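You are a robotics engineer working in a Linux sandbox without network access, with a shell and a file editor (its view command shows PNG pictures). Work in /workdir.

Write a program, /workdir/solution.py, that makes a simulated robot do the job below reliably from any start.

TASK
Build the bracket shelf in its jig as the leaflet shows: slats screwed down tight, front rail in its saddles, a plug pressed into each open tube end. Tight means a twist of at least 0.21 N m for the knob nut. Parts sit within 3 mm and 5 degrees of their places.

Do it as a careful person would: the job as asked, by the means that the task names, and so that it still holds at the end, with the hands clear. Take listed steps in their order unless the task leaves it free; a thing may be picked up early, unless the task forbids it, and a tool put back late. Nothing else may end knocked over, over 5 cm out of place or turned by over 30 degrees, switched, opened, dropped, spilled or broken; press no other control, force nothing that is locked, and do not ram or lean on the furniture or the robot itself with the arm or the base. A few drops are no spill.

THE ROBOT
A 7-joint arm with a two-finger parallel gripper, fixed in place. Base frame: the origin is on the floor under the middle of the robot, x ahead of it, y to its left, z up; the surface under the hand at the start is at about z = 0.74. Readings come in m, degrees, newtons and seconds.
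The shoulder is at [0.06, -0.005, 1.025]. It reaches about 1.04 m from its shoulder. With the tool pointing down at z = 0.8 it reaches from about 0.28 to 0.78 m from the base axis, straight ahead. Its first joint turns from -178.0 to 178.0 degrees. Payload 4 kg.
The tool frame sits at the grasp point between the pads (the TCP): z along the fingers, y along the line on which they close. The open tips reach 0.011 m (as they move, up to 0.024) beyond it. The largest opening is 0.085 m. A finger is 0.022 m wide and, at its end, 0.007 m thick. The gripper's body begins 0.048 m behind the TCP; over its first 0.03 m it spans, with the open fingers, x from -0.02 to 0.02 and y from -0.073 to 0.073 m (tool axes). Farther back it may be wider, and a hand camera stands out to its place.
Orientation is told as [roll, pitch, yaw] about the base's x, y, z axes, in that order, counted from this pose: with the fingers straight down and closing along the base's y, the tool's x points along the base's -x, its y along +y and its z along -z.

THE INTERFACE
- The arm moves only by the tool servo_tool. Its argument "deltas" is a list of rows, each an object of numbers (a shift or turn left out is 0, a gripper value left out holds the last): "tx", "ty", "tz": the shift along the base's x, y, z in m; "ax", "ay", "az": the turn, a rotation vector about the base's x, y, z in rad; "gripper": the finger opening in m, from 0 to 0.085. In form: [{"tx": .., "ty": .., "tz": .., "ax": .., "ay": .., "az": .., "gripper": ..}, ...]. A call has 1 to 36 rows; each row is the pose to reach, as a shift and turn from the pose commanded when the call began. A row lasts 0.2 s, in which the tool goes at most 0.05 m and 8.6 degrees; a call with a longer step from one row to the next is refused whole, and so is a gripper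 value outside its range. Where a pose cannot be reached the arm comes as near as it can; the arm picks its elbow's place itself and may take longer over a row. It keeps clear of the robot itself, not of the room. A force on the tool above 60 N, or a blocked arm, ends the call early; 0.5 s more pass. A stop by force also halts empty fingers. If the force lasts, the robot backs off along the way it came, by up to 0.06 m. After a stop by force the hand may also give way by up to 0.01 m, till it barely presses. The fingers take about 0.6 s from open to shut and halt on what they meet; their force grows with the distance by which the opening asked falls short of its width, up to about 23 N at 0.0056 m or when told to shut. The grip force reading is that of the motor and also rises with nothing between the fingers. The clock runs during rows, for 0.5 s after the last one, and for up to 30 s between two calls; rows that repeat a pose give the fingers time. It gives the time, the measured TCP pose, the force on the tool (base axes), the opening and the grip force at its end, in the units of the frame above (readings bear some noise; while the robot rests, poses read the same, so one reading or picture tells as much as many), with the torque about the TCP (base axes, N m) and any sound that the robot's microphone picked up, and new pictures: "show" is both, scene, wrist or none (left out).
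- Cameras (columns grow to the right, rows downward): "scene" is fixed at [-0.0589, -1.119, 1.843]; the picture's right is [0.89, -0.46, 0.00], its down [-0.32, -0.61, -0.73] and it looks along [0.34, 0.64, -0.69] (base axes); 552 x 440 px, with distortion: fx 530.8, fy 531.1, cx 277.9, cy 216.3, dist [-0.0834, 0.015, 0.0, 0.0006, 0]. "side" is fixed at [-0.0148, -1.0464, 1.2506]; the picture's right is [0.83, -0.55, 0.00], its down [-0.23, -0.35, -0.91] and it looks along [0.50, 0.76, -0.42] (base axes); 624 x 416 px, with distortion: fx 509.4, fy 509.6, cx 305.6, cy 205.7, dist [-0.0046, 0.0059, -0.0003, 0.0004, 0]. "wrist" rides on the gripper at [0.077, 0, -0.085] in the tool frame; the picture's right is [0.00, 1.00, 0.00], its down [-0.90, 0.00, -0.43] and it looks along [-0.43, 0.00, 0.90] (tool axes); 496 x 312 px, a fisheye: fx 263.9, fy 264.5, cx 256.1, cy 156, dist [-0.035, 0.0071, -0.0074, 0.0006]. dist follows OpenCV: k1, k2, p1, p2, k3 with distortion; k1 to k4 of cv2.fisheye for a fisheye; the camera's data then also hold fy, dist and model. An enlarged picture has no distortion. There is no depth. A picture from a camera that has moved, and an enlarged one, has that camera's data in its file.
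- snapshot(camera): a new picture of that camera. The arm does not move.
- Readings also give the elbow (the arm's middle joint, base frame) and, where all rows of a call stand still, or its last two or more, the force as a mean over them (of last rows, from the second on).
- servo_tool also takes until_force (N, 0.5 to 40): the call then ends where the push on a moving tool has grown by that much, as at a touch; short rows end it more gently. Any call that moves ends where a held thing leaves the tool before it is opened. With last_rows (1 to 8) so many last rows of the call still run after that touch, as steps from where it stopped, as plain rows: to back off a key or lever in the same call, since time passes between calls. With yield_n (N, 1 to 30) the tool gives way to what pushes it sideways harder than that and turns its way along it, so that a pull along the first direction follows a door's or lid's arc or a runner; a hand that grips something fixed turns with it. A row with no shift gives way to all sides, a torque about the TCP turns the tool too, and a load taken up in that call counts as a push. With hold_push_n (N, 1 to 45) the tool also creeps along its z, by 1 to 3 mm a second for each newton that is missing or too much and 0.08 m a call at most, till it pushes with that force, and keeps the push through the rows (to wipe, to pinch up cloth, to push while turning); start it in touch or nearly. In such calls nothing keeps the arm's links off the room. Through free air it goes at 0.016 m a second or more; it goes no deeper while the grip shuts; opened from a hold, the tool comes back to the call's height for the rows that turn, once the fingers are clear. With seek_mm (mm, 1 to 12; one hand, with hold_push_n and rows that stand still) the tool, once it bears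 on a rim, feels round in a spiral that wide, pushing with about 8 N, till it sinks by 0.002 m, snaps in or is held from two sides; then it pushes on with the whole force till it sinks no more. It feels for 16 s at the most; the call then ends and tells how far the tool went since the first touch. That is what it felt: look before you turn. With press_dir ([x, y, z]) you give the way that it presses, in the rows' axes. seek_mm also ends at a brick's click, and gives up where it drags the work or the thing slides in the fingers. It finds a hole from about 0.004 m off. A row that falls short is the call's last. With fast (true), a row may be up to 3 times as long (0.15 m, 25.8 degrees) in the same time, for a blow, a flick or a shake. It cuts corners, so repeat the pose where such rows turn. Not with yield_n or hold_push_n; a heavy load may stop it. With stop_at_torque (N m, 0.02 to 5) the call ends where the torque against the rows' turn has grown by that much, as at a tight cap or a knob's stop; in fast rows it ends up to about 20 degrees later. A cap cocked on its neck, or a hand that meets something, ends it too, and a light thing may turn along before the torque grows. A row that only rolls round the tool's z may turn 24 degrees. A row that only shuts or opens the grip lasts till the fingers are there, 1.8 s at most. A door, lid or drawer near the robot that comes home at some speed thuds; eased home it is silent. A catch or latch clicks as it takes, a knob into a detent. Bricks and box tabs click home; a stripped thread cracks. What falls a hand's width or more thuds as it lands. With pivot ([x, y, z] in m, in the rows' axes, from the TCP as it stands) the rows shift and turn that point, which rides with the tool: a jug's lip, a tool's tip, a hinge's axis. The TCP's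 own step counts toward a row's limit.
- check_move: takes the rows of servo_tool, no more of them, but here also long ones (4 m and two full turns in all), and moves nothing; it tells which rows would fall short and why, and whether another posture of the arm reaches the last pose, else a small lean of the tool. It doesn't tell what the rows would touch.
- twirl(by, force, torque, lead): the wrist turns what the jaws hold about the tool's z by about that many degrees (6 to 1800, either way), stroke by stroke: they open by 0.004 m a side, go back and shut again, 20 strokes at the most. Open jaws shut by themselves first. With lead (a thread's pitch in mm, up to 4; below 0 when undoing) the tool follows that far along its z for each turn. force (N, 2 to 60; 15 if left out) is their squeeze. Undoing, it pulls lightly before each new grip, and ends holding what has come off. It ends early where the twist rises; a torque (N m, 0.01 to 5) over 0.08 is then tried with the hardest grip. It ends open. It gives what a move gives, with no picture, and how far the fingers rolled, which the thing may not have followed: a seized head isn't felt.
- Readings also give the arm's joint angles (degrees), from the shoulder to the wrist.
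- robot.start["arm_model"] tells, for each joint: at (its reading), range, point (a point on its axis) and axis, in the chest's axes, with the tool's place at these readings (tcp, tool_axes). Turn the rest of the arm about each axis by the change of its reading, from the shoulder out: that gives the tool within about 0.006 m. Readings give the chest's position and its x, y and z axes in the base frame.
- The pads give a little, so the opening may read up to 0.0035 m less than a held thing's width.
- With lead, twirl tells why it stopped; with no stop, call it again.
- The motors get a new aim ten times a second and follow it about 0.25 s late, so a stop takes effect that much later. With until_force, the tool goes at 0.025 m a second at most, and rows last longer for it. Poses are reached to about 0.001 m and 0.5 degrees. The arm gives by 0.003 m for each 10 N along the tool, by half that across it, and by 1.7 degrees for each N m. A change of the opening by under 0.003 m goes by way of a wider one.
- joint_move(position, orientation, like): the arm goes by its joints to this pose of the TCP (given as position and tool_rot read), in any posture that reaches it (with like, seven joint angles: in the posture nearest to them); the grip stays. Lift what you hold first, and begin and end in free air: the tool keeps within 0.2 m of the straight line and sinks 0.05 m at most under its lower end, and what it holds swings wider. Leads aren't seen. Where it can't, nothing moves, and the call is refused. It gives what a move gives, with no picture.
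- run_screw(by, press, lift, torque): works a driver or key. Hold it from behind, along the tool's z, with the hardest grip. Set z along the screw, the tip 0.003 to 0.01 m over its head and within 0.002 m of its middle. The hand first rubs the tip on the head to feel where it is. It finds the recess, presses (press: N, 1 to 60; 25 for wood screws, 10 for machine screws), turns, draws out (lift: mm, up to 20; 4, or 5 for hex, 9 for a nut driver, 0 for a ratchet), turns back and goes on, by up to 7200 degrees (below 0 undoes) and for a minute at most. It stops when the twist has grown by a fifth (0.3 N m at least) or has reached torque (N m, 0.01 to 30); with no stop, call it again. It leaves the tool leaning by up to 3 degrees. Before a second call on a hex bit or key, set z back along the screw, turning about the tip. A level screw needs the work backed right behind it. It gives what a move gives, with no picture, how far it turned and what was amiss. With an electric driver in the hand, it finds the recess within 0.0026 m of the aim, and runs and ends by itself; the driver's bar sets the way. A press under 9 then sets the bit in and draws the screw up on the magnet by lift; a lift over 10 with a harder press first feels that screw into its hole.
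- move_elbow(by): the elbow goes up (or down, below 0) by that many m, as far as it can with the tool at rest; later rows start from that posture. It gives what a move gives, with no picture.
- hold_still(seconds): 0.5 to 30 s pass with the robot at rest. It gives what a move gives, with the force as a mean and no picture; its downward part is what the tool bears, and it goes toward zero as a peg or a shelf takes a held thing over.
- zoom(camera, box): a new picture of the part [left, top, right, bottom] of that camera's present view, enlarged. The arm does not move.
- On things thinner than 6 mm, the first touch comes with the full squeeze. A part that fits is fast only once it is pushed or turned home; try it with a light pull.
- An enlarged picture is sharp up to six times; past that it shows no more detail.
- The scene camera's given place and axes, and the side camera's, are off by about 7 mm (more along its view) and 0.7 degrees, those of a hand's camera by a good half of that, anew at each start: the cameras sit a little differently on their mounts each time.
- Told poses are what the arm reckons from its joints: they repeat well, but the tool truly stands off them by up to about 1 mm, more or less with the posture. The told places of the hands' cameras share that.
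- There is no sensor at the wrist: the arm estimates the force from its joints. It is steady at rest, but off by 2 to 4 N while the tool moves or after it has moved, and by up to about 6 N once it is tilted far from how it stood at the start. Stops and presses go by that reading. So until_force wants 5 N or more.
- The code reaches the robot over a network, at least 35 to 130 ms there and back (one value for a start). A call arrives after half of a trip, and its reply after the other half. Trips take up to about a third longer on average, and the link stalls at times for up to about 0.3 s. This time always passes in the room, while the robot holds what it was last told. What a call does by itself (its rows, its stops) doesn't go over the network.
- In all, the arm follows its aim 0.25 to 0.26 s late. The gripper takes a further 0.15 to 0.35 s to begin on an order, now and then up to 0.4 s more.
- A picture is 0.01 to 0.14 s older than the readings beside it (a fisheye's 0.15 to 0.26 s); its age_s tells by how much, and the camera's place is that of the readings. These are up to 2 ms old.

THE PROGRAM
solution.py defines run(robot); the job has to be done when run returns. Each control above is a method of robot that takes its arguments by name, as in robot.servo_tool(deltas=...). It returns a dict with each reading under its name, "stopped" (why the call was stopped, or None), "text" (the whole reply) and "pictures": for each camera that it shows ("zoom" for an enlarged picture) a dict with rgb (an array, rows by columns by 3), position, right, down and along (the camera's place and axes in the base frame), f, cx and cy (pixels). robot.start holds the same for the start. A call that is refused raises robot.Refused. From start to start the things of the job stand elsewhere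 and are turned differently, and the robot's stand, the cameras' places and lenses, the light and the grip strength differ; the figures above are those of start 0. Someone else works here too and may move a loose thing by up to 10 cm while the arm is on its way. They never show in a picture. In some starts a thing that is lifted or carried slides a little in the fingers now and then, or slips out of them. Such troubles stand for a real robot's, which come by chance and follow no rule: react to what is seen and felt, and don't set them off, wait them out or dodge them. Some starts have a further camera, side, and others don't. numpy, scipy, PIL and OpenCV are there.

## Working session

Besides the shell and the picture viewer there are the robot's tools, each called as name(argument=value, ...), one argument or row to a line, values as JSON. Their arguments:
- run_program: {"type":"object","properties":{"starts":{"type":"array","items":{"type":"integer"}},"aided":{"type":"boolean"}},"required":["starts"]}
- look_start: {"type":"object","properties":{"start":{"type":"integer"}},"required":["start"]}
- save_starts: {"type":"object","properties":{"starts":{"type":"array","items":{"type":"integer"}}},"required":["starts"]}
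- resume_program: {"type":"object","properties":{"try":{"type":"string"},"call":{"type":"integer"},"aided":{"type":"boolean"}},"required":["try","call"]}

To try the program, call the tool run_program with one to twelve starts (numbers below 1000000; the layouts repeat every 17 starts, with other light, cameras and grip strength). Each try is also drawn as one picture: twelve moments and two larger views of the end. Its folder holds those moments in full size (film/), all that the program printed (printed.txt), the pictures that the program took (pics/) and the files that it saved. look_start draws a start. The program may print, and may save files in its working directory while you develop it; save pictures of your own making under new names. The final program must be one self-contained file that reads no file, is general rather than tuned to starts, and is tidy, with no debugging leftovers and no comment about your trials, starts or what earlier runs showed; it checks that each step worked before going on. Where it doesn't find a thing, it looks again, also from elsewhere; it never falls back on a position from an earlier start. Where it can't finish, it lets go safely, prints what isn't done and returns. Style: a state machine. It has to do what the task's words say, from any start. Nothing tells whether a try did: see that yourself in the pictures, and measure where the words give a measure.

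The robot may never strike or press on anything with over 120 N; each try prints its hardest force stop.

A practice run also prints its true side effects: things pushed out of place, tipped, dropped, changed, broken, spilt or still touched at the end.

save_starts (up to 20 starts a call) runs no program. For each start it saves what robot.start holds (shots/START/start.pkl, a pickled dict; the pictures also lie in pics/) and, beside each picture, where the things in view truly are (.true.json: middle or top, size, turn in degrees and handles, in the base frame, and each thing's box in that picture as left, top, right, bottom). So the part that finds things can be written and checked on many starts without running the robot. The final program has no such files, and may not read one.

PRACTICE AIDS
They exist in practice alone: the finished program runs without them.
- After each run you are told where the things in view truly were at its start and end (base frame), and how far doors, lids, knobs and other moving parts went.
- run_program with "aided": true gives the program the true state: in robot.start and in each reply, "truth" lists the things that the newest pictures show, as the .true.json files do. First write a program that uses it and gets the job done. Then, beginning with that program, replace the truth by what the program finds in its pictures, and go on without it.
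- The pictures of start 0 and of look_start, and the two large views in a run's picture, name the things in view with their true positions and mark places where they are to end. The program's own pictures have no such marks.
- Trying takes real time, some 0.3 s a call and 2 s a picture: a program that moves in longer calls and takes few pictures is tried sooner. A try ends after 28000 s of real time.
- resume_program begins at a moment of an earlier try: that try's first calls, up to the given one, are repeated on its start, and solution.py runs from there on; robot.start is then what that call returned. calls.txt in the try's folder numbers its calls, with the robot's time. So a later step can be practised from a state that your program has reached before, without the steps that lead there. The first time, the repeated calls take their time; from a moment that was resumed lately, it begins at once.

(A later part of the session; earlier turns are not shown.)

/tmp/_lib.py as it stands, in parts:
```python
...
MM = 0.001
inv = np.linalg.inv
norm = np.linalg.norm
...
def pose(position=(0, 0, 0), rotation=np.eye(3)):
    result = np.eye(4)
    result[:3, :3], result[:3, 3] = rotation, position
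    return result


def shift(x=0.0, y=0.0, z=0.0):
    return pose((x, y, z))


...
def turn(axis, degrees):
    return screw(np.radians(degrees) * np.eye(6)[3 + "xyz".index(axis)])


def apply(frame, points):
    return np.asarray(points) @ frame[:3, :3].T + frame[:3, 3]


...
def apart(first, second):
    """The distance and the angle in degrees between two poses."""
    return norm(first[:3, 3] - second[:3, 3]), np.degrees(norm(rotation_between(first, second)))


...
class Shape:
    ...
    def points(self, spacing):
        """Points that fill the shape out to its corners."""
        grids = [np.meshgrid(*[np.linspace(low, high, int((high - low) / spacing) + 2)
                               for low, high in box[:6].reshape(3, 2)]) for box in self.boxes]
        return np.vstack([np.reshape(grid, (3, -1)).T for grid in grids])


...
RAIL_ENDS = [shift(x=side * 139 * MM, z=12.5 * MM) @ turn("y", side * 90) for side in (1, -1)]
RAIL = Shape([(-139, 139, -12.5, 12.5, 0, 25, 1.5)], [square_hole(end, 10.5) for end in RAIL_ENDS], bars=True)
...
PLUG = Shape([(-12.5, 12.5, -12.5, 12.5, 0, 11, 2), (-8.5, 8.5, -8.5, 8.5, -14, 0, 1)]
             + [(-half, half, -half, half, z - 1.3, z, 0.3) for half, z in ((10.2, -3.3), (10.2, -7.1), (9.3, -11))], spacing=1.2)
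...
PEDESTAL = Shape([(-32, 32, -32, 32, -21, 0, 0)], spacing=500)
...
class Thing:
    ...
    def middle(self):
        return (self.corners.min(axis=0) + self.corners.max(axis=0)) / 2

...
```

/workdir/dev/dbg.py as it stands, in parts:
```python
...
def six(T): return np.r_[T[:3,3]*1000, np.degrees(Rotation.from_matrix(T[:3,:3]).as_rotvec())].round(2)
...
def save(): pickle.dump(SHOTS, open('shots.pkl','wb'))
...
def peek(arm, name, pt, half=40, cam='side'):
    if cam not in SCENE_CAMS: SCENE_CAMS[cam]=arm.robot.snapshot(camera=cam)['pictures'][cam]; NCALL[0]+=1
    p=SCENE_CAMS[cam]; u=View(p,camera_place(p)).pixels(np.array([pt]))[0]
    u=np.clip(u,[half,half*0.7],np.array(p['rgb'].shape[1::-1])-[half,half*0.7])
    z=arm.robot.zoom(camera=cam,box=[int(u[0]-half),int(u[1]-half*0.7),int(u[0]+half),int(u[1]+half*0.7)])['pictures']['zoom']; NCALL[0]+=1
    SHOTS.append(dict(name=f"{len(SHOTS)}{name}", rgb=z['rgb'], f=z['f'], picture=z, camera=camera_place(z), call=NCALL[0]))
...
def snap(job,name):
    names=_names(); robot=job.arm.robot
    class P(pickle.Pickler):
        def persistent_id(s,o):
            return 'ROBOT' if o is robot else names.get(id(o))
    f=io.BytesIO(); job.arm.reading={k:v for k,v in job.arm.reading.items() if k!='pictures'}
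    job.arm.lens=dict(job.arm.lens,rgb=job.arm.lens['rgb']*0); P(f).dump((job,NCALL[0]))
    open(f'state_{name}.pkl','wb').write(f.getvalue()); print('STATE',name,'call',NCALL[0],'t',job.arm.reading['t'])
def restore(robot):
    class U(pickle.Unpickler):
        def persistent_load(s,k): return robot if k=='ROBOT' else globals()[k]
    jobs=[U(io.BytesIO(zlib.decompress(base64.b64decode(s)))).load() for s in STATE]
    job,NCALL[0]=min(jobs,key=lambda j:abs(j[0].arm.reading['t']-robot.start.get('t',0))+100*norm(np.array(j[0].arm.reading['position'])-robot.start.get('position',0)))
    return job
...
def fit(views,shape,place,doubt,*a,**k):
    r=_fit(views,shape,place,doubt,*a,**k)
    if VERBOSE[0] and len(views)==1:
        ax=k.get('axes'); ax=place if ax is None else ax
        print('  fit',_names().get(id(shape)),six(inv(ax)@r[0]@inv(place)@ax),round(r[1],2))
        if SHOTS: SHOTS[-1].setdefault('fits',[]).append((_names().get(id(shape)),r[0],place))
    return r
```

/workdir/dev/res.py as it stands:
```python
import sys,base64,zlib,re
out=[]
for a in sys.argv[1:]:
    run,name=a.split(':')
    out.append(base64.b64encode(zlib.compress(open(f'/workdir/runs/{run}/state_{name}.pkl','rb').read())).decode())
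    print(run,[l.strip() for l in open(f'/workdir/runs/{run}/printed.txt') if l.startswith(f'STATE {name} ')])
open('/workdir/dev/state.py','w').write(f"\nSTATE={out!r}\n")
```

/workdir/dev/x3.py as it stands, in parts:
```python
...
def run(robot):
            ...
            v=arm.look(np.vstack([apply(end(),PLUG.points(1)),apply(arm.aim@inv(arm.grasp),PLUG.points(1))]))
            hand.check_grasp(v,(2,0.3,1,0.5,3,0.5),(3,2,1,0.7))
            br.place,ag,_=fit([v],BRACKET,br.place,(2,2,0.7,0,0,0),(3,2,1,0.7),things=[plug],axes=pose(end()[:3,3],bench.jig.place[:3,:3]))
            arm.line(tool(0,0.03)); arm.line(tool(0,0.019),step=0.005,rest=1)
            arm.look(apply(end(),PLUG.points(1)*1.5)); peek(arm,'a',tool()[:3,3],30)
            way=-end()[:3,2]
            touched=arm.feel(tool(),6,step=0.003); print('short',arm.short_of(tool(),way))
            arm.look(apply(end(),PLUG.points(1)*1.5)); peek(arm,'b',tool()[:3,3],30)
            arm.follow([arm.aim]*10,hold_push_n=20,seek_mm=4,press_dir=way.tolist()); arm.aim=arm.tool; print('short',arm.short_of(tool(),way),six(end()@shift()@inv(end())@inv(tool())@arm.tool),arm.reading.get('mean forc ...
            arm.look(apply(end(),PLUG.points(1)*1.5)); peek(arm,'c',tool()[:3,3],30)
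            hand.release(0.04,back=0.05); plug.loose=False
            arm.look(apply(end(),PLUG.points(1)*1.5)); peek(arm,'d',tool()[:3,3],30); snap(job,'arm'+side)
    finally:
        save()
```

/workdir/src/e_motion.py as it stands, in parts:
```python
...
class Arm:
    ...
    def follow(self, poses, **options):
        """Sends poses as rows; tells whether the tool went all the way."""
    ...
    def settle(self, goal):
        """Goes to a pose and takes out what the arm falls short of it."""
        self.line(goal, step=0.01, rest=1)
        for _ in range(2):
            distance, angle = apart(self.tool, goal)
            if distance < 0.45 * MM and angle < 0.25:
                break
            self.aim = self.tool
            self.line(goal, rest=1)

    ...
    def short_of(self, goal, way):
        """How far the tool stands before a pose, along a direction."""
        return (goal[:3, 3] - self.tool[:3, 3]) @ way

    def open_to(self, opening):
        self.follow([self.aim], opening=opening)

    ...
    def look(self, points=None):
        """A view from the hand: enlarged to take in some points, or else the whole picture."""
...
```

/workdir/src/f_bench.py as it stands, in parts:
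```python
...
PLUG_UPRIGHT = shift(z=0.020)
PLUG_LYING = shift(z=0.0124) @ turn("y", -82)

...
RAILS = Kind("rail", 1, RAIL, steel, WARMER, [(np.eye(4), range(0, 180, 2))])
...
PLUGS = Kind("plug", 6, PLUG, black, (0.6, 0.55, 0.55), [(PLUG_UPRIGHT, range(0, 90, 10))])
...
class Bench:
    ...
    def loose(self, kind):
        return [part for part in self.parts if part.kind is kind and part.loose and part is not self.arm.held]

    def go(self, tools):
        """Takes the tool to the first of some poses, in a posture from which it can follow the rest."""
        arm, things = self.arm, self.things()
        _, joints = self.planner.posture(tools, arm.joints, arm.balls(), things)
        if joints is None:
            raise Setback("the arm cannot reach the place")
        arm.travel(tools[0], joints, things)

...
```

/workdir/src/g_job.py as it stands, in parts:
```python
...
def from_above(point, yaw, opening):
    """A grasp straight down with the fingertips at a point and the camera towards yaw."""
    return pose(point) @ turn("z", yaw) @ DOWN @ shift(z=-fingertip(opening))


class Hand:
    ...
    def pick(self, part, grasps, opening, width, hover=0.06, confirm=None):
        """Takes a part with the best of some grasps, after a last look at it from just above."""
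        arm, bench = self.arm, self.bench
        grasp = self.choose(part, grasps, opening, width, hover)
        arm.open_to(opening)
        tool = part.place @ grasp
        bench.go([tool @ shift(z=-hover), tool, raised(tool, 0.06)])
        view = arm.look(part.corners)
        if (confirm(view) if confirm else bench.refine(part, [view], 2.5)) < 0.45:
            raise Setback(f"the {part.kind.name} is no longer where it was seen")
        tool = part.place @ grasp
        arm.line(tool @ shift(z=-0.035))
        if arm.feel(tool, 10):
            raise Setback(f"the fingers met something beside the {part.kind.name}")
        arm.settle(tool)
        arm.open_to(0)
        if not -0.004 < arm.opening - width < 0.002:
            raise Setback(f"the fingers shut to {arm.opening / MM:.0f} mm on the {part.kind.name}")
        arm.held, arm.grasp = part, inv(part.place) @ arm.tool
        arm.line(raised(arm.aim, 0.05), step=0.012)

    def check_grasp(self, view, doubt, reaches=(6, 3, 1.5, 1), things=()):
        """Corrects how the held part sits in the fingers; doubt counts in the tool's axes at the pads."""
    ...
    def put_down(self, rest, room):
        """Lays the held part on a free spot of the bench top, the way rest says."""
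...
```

View /workdir/pics/m.png

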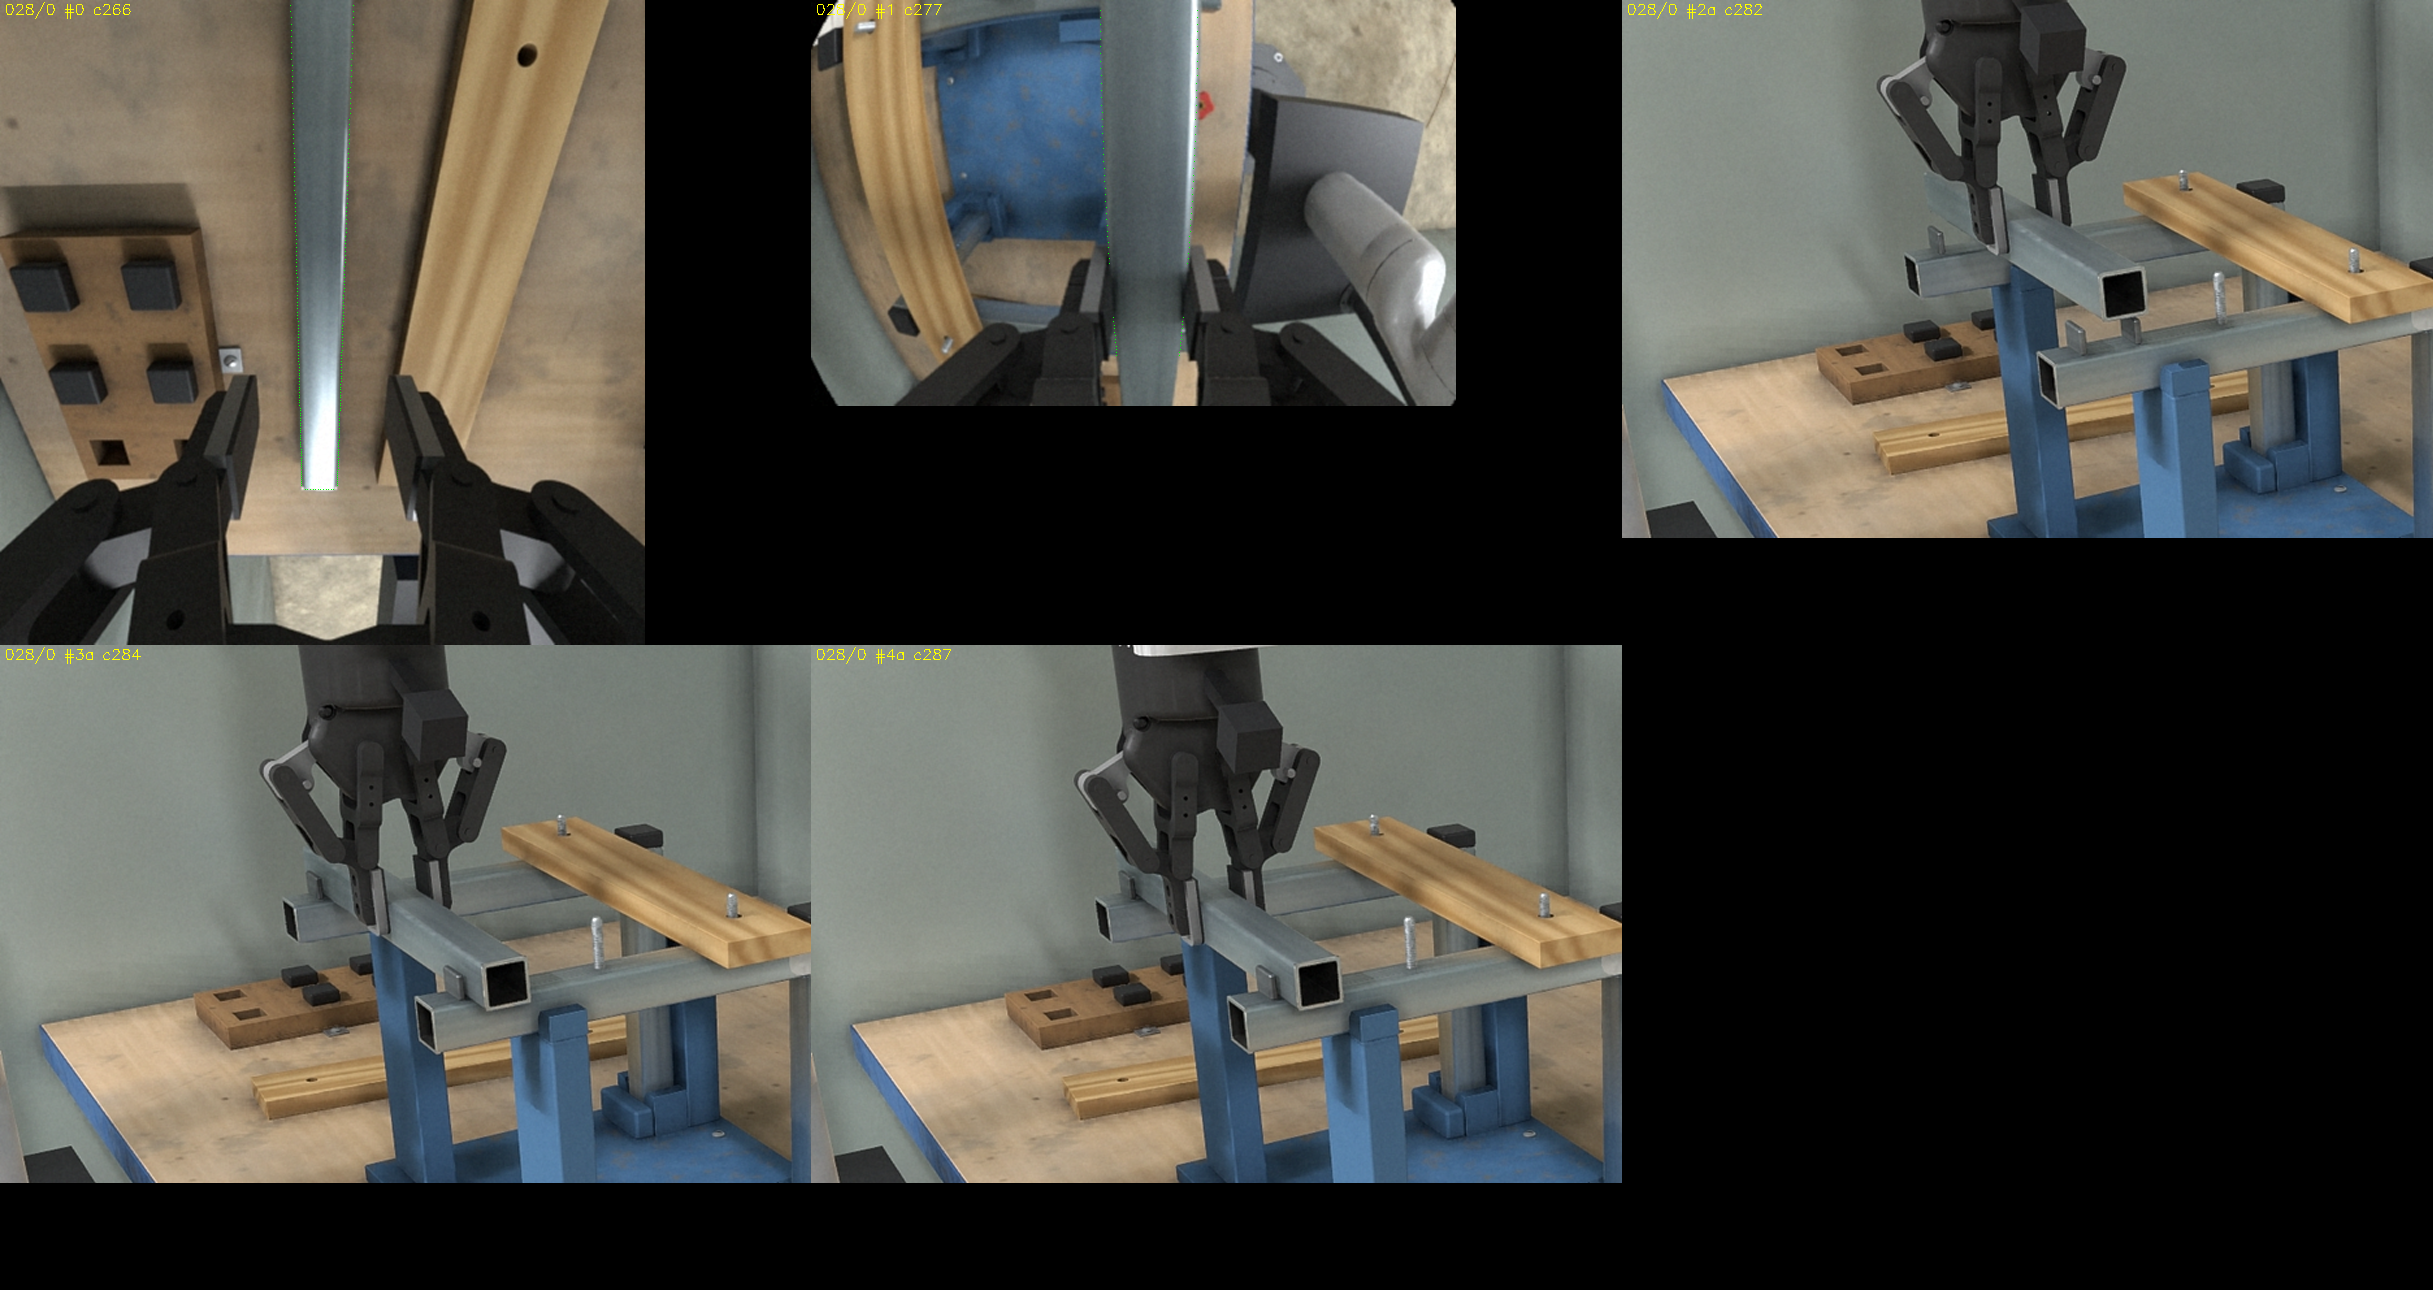

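View /workdir/pics/leafB.png

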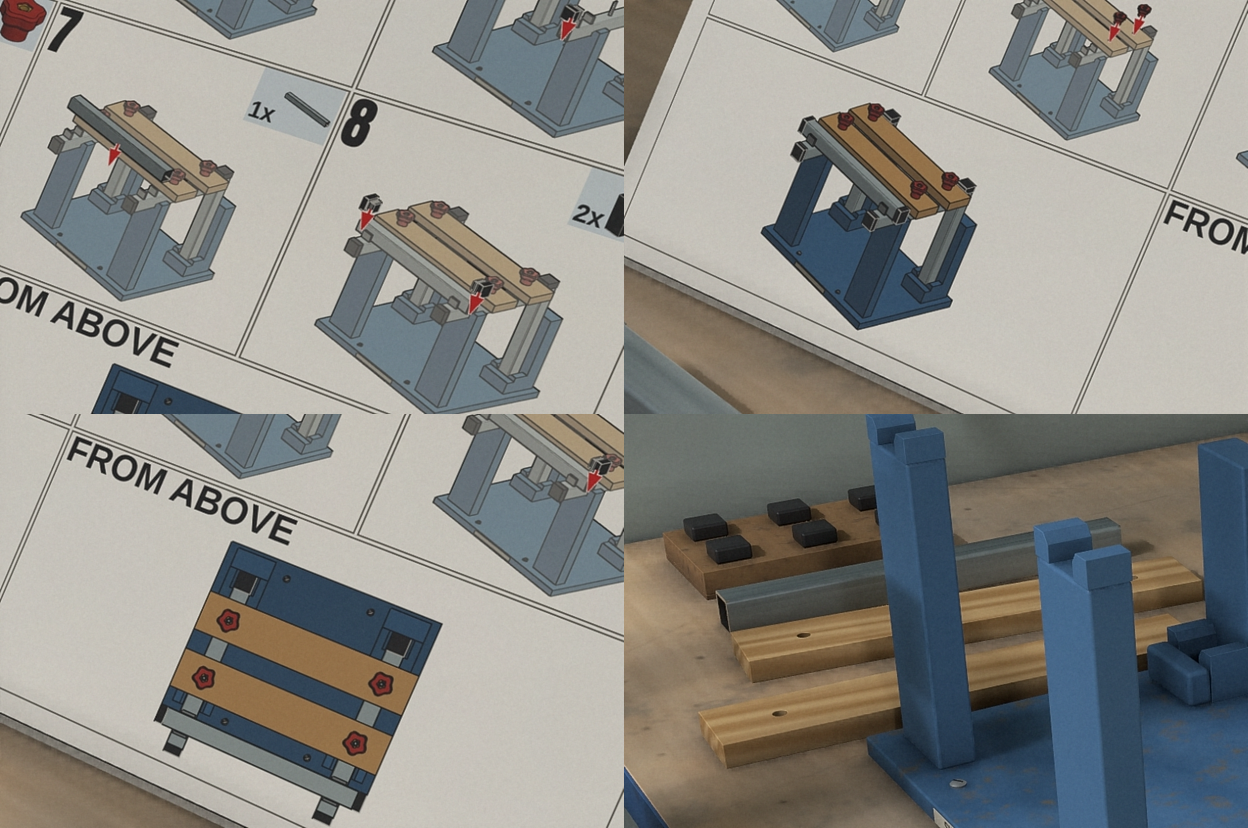

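View /workdir/pics/leafA.png

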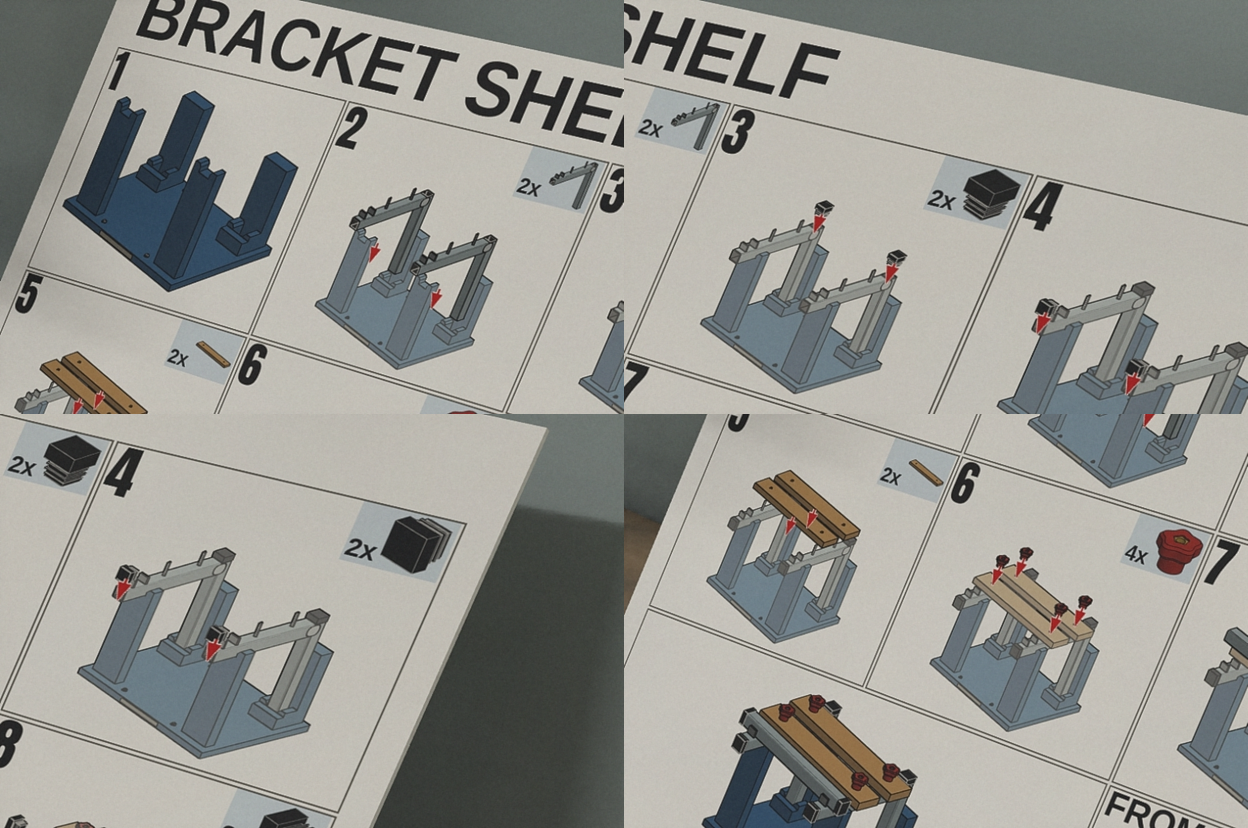

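```bash
cd /workdir; python3 - <<'EOF'
p='src/f_bench.py'; s=open(p).read()
s=s.replace('PLUG_LYING = shift(z=0.0124) @ turn("y", -82)','PLUG_LYING = shift(z=0.0122) @ turn("y", -77.5)')
open(p,'w').write(s)
p='src/g_job.py'; s=open(p).read()
s=s.replace('''        arm.settle(tool)
        arm.open_to(0)''','''        arm.open_to(0)''')
s=s.replace('''        arm.held, arm.grasp = part, inv(part.place) @ arm.tool
''','''        arm.held, arm.grasp = part, grasp @ pose((inv(tool) @ arm.tool)[:3, 3] * [1, 0, 1])
''')
open(p,'w').write(s)
p='src/e_motion.py'; s=open(p).read()
s=s.replace('''        for _ in range(2):
            distance, angle = apart(self.tool, goal)
            if distance < 0.45 * MM and angle < 0.25:
                break
            self.aim = self.tool''','''        distance, angle = apart(self.tool, goal)
        if distance > MM or angle > 0.4:
            self.aim = self.tool''')
open(p,'w').write(s)
EOF
python3 dev/res.py 028_start0:rail; cat > dev/x4.py <<'EOF'

def side_grasp(yaw): return shift(-0.0095,0,0.0135)@turn('y',90)@from_above((0,0,0),yaw,0.025)
def run(robot):
    job=restore(robot); arm,bench,hand=job.arm,job.bench,job.hand; arm.heard=''
    J=bench.jig.place
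    rail=[p for p in bench.parts if p.kind is RAILS][0]
    for p in bench.loose(PLUGS): p.place=shift(z=-0.001)@p.place
    for p in bench.fixtures:
        if p.shape is PEDESTAL: p.place=shift(z=-0.001)@p.place
    try:
            plug=min(bench.loose(PLUGS),key=lambda p:norm(p.middle[:2]))
            lean=shift(-0.003,0,0.0105)@turn('y',50)@from_above((0,0,0),180,0.025)
            hand.pick(plug,[(turn('z',a)@lean,0) for a in (0,90,180,270)],0.042,0.025,hover=0.05)
            a=min((0,90,180,270),key=lambda a:apart(turn('z',a)@lean,arm.grasp)[1]); arm.grasp=turn('z',-a)@arm.grasp
            hand.put_down(PLUG_LYING,0.07); print('laid',six(inv(bench.jig.place)@plug.place))
            def confirm(v):
                plug.place,ag,_=fit([v],PLUG,plug.place,(3,3,0.7,0.5,0.5,4),(5,3,2,1,0.7),axes=pose(plug.middle,bench.jig.place[:3,:3])); print('lying',six(inv(bench.jig.place)@plug.place),np.degrees(np.arcsin(plug.place[2,2]))); return ag
            hand.pick(plug,[(side_grasp(180),0)],0.042,0.025,hover=0.05,confirm=confirm)
            e=max(RAIL_ENDS,key=lambda e:(rail.place@e)[1,3])
            def end(): return max((rail.place@e@turn('z',a) for a in (0,90,180,270)),key=lambda f:f[2,0])
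            def tool(x=0,z=0,y=0): return end()@shift(x,y,z)@arm.grasp
            bench.go([tool(0.01,0.05),tool()])
            v=arm.look(np.vstack([apply(end(),PLUG.points(1)),apply(arm.aim@inv(arm.grasp),PLUG.points(1))]))
            hand.check_grasp(v,(1,0.3,1,0.5,1,1),(3,2,1,0.7))
            rail.place,ag,_=fit([v],RAIL,rail.place,(2,2,0.7,0,0,0),(3,2,1,0.7),things=[plug],axes=pose(end()[:3,3],bench.jig.place[:3,:3]))
            arm.settle(tool(0,0.018)); snap(job,'before')
            way=-end()[:3,2]
            for d in (12,8,4,2,1,0,-1,-2,-3,-4,-6):
                arm.follow([tool(0,d*MM)]*3); print(d,arm.reading['mean force'],arm.short_of(tool(),way))
                if d in (8,2,0,-3,-6): arm.look(apply(end(),PLUG.points(1)*1.8))
                if arm.heard: break
            peek(arm,'a',tool()[:3,3],30)
    finally:
        save()
EOF
dev/build.sh dbg.py state.py x4.py
```

```text
028_start0 ['STATE rail call 299 t 365.0']
1220 solution.py
```

resume_program(
  try="028_start0",
  call=299,
)

```text
start 0: the program crashed; ended at 417 s after 28 calls; force stops 0; side effects: none; picture: runs/029_start0/film.png
truly, at the start (base frame, m): shelf bracket middle [0.448, -0.417, 0.752], turned 170.0 degrees; shelf bracket middle [0.38, -0.51, 0.752], turned 159.0 degrees; pine slat middle [0.396, 0.097, 0.747], turned -2.0 degrees; pine slat middle [0.446, 0.203, 0.747], turned -5.0 degrees; front rail middle [0.446, 0.283, 0.752], turned -1.0 degrees; knob nut middle [0.258, -0.121, 0.75], turned 43.0 degrees; knob nut middle [0.489, -0.468, 0.75], turned -84.0 degrees; knob nut middle [0.354, -0.455, 0.75], turned -56.0 degrees; knob nut middle [0.39, -0.541, 0.75], turned -108.0 degrees; tube plug middle [0.338, 0.426, 0.758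], turned -90.0 degrees; tube plug middle [0.338, 0.37, 0.758], turned -90.0 degrees; tube plug middle [0.398, 0.426, 0.758], turned -90.0 degrees; tube plug middle [0.398, 0.37, 0.758], turned -90.0 degrees; tube plug middle [0.458, 0.426, 0.758], turned -90.0 degrees; tube plug middle [0.458, 0.37, 0.758], turned -90.0 degrees
truly, at the end (base frame, m): shelf bracket middle [0.406, 0.008, 0.866], turned -90.0 degrees; shelf bracket middle [0.406, -0.212, 0.866], turned -90.0 degrees; pine slat middle [0.465, -0.102, 0.959], turned -90.0 degrees; pine slat middle [0.446, 0.203, 0.747], turned -5.0 degrees; front rail middle [0.314, -0.104, 0.964], turned -90.0 degrees; knob nut middle [0.258, -0.121, 0.75], turned 43.0 degrees; knob nut middle [0.489, -0.468, 0.75], turned -84.0 degrees; knob nut middle [0.354, -0.455, 0.75], turned -56.0 degrees; knob nut middle [0.39, -0.541, 0.75], turned -108.0 degrees; tube plug middle [0.518, -0.212, 0.951], turned -180.0 degrees; tube plug middle [0.519, 0.008, 0.951], turned -180.0 degrees; tube plug middle [0.398, 0.426, 0.758], turned -90.0 degrees; tube plug middle [0.269, 0.055, 0.752], turned 149.0 degrees; tube plug middle [0.458, 0.426, 0.758], turned -90.0 degrees; tube plug middle [0.458, 0.37, 0.758], turned -90.0 degrees
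.1 p=[383.3 371.0 783.8] F=[-1.2 0.1 1.4] w=41.6 
  [307] servo 1  t=379.8 p=[383.2 370.4 784.1] F=[-1.2 -0.4 3.0] w=24.8 
  [308] servo 5  t=381.3 p=[383.1 370.4 833.9] F=[-1.1 -0.7 -0.4] w=24.8 
  [309] joint   t=383.5 p=[363.6 411.6 895.4] F=[-0.5 -0.6 0.8] w=24.8 
  [310] joint   t=386.4 p=[450.3 355.9 858.7] F=[0.3 -0.9 0.7] w=24.8 
  [311] joint   t=389.2 p=[568.3 298.4 971.8] F=[-1.0 0.6 1.1] w=24.8 
  [312] joint   t=390.7 p=[534.7 282.7 811.4] F=[0.5 0.3 0.9] w=24.8 
  [313] servo 2  t=391.7 p=[534.2 283.6 780.5] F=[1.3 0.1 -0.1] w=24.8 
  [314] servo 4 {'until_force': 6} t=393.0 p=[534.3 282.2 772.0] F=[0.4 -2.6 2.3] w=24.8 
  [315] servo 1  t=394.2 p=[534.4 282.2 771.0] F=[-0.4 -1.9 0.6] w=41.3 
  [316] servo 4  t=395.5 p=[517.8 265.7 815.9] F=[0.8 -1.2 -0.9] w=41.3 
laid [ 29.93 399.59  11.91  30.19 -73.14  37.78]
  [317] servo 1  t=397.0 p=[517.6 265.9 816.1] F=[1.3 -1.0 -0.9] w=41.9 
  [318] joint   t=399.8 p=[567.7 371.0 895.0] F=[0.2 -1.7 1.3] w=41.9 
  [319] joint   t=402.4 p=[550.0 298.2 817.1] F=[-2.4 2.5 1.1] w=41.9 
  [320] servo 1  t=403.2 p=[549.8 298.0 816.7] F=[-1.8 2.2 0.9] w=41.9 
  fit PLUG [-0.52  1.39 -0.03 -0.05  0.08  0.16] 0.89
lying [ 29.4  400.98  11.88  30.28 -73.01  37.91] 12.693564794651516
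  [322] servo 1  t=404.1 p=[547.7 297.5 803.4] F=[-1.4 2.8 0.8] w=41.9 
  [323] servo 7 {'until_force': 10} t=406.1 p=[541.6 291.1 767.8] F=[0.7 2.1 1.4] w=41.9 
  [324] servo 1  t=407.8 p=[541.7 291.4 768.2] F=[0.5 2.3 1.0] w=24.8 
  [325] servo 5  t=409.3 p=[542.0 291.7 818.9] F=[-0.6 2.5 0.6] w=24.8 
  [326] joint   t=414.3 p=[492.5 224.3 903.7] F=[0.3 2.6 0.7] w=24.8 
  [327] joint   t=417.2 p=[451.4 190.7 938.1] F=[-1.4 3.1 0.6] w=0.0 heard: thud | stopped: the held thing left the tool; the commanded pose is now the measured one
Traceback (most recent call last):
  File "solution.py", line 1208, in run
    bench.go([tool(0.01,0.05),tool()])
    ~~~~~~~~^^^^^^^^^^^^^^^^^^^^^^^^^^
  File "solution.py", line 843, in go
    arm.travel(tools[0], joints, things)
    ~~~~~~~~~~^^^^^^^^^^^^^^^^^^^^^^^^^^
  File "solution.py", line 732, in travel
    raise Setback(f"a journey ended early: {reply['stopped']}")
<run_path>.Setback: a journey ended early: the held thing left the tool; the commanded pose is now the measured one
```

```bash
cd /workdir; ls -la . src dev runs | head -120; wc -l src/*
```

```text
.:
total 108
drwxr-xr-x  9 agent agent  4096 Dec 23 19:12 .
drwxr-xr-x 22 root  root   4096 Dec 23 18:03 ..
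drwxr-xr-x  2 agent agent  4096 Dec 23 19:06 __pycache__
drwxr-xr-x  2 agent agent  4096 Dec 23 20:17 dev
drwxr-xr-x  2 agent agent  4096 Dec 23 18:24 pics
drwxr-xr-x 41 agent agent  4096 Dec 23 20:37 runs
drwxr-xr-x 39 agent agent  4096 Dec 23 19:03 shots
-rw-r--r--  1 agent agent 71336 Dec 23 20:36 solution.py
drwxr-xr-x  2 agent agent  4096 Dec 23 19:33 src
drwxr-xr-x  3 agent agent  4096 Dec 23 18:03 start0

dev:
total 220
drwxr-xr-x 2 agent agent 4096 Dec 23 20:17 .
drwxr-xr-x 9 agent agent 4096 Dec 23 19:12 ..
-rw-r--r-- 1 agent agent  256 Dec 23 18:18 E0.npy
-rw-r--r-- 1 agent agent  224 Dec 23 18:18 X0.npy
-rw-r--r-- 1 agent agent 7654 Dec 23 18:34 base0.py
-rwxr-xr-x 1 agent agent  198 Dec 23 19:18 build.sh
-rw-r--r-- 1 agent agent 3482 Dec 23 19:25 cal.pkl
-rw-r--r-- 1 agent agent 3447 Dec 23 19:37 dbg.py
-rw-r--r-- 1 agent agent 2310 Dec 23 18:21 e1.py
-rw-r--r-- 1 agent agent 2230 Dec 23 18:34 e2.py
-rw-r--r-- 1 agent agent 1586 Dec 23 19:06 e2lib.py
-rw-r--r-- 1 agent agent 2553 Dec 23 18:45 e3.py
-rw-r--r-- 1 agent agent 2915 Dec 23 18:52 e4.py
-rw-r--r-- 1 agent agent  934 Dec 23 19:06 e5.py
-rw-r--r-- 1 agent agent 6850 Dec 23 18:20 fit0.py
-rw-r--r-- 1 agent agent 2132 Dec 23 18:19 g1.py
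-rw-r--r-- 1 agent agent  548 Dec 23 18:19 g2.py
-rw-r--r-- 1 agent agent  880 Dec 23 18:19 g3.py
-rw-r--r-- 1 agent agent  873 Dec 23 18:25 g4.py
-rw-r--r-- 1 agent agent  665 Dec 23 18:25 g5.py
-rw-r--r-- 1 agent agent 1057 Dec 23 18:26 g6.py
-rw-r--r-- 1 agent agent  477 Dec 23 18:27 g7.py
-rw-r--r-- 1 agent agent 1006 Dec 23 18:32 g8.py
-rw-r--r-- 1 agent agent 2331 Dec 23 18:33 g9.py
-rw-r--r-- 1 agent agent  785 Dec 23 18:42 h1.py
-rw-r--r-- 1 agent agent 1015 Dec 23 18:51 h2.py
-rw-r--r-- 1 agent agent 1684 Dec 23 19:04 h3.py
-rw-r--r-- 1 agent agent  617 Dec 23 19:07 h4.py
-rw-r--r-- 1 agent agent  945 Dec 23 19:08 h5.py
-rw-r--r-- 1 agent agent  776 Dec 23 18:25 jig0.pkl
-rw-r--r-- 1 agent agent 1139 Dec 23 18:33 jigs.pkl
-rw-r--r-- 1 agent agent  886 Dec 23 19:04 jigs_true.pkl
-rw-r--r-- 1 agent agent 3365 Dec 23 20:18 lib.py
-rwxr-xr-x 1 agent agent  107 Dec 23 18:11 mk.sh
-rw-r--r-- 1 agent agent 1034 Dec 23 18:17 mont.py
-rw-r--r-- 1 agent agent  371 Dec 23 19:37 res.py
-rw-r--r-- 1 agent agent  797 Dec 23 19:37 show.py
-rw-r--r-- 1 agent agent 8808 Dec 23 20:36 state.py
-rw-r--r-- 1 agent agent  307 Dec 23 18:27 t.py
-rw-r--r-- 1 agent agent  762 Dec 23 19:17 t1.py
-rw-r--r-- 1 agent agent  703 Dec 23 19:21 t2.py
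-rw-r--r-- 1 agent agent 1062 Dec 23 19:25 t3.py
-rw-r--r-- 1 agent agent 1265 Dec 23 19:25 t4.py
-rw-r--r-- 1 agent agent  543 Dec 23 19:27 t5.py
-rw-r--r-- 1 agent agent 1182 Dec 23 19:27 t6.py
-rw-r--r-- 1 agent agent 2229 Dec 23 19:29 t7.py
-rw-r--r-- 1 agent agent  583 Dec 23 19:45 t8.py
-rw-r--r-- 1 agent agent  879 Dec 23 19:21 x1.py
-rw-r--r-- 1 agent agent  382 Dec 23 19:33 x2.py
-rw-r--r-- 1 agent agent 2674 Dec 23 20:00 x3.py
-rw-r--r-- 1 agent agent 2292 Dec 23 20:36 x4.py

runs:
total 164
drwxr-xr-x 41 agent agent 4096 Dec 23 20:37 .
drwxr-xr-x  9 agent agent 4096 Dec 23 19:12 ..
drwxr-xr-x  4 agent agent 4096 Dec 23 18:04 001_start0
drwxr-xr-x  4 agent agent 4096 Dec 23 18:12 003_start0
drwxr-xr-x  4 agent agent 4096 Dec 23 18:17 004_start0
drwxr-xr-x  4 agent agent 4096 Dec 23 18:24 005_start0
drwxr-xr-x  4 agent agent 4096 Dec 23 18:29 006_start0
drwxr-xr-x  4 agent agent 4096 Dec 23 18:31 007_start0
drwxr-xr-x  4 agent agent 4096 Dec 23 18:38 008_start0
drwxr-xr-x  4 agent agent 4096 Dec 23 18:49 009_start0
drwxr-xr-x  4 agent agent 4096 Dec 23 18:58 010_start0
drwxr-xr-x  4 agent agent 4096 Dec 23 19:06 012_start0
drwxr-xr-x  4 agent agent 4096 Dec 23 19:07 013_start0
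drwxr-xr-x  4 agent agent 4096 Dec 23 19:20 014_start0
drwxr-xr-x  4 agent agent 4096 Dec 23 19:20 014_start1
drwxr-xr-x  4 agent agent 4096 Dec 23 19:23 015_start19
drwxr-xr-x  4 agent agent 4096 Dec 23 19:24 015_start20
drwxr-xr-x  4 agent agent 4096 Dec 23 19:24 015_start22
drwxr-xr-x  4 agent agent 4096 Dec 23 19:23 015_start24
drwxr-xr-x  4 agent agent 4096 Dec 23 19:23 015_start26
drwxr-xr-x  4 agent agent 4096 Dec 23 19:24 015_start28
drwxr-xr-x  4 agent agent 4096 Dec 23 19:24 015_start29
drwxr-xr-x  4 agent agent 4096 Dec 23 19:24 015_start32
drwxr-xr-x  4 agent agent 4096 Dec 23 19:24 015_start33
drwxr-xr-x  4 agent agent 4096 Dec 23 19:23 015_start35
drwxr-xr-x  4 agent agent 4096 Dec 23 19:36 016_start0
drwxr-xr-x  4 agent agent 4096 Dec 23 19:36 016_start20
drwxr-xr-x  4 agent agent 4096 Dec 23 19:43 017_start0
drwxr-xr-x  4 agent agent 4096 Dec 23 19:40 017_start20
drwxr-xr-x  4 agent agent 4096 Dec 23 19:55 018_start0
drwxr-xr-x  4 agent agent 4096 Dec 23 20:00 019_start0
drwxr-xr-x  4 agent agent 4096 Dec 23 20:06 020_start0
drwxr-xr-x  4 agent agent 4096 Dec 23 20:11 021_start0
drwxr-xr-x  4 agent agent 4096 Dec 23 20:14 022_start0
drwxr-xr-x  4 agent agent 4096 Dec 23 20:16 023_start0
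drwxr-xr-x  4 agent agent 4096 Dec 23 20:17 024_start0
drwxr-xr-x  4 agent agent 4096 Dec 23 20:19 025_start0
drwxr-xr-x  4 agent agent 4096 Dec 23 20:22 026_start0
drwxr-xr-x  4 agent agent 4096 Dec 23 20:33 027_start0
drwxr-xr-x  4 agent agent 4096 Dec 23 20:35 028_start0
drwxr-xr-x  4 agent agent 4096 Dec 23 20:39 029_start0

src:
total 72
drwxr-xr-x 2 agent agent  4096 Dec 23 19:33 .
drwxr-xr-x 9 agent agent  4096 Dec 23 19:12 ..
-rw-r--r-- 1 agent agent  2246 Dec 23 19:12 a_geometry.py
-rw-r--r-- 1 agent agent  7566 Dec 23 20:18 b_shapes.py
-rw-r--r-- 1 agent agent 10771 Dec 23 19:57 c_arm.py
-rw-r--r-- 1 agent agent 11898 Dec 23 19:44 d_vision.py
-rw-r--r-- 1 agent agent  6222 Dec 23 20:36 e_motion.py
   73 src/a_geometry.py
  153 src/b_shapes.py
  198 src/c_arm.py
  208 src/d_vision.py
  130 src/e_motion.py
  207 src/f_bench.py
  159 src/g_job.py
 1128 total
```

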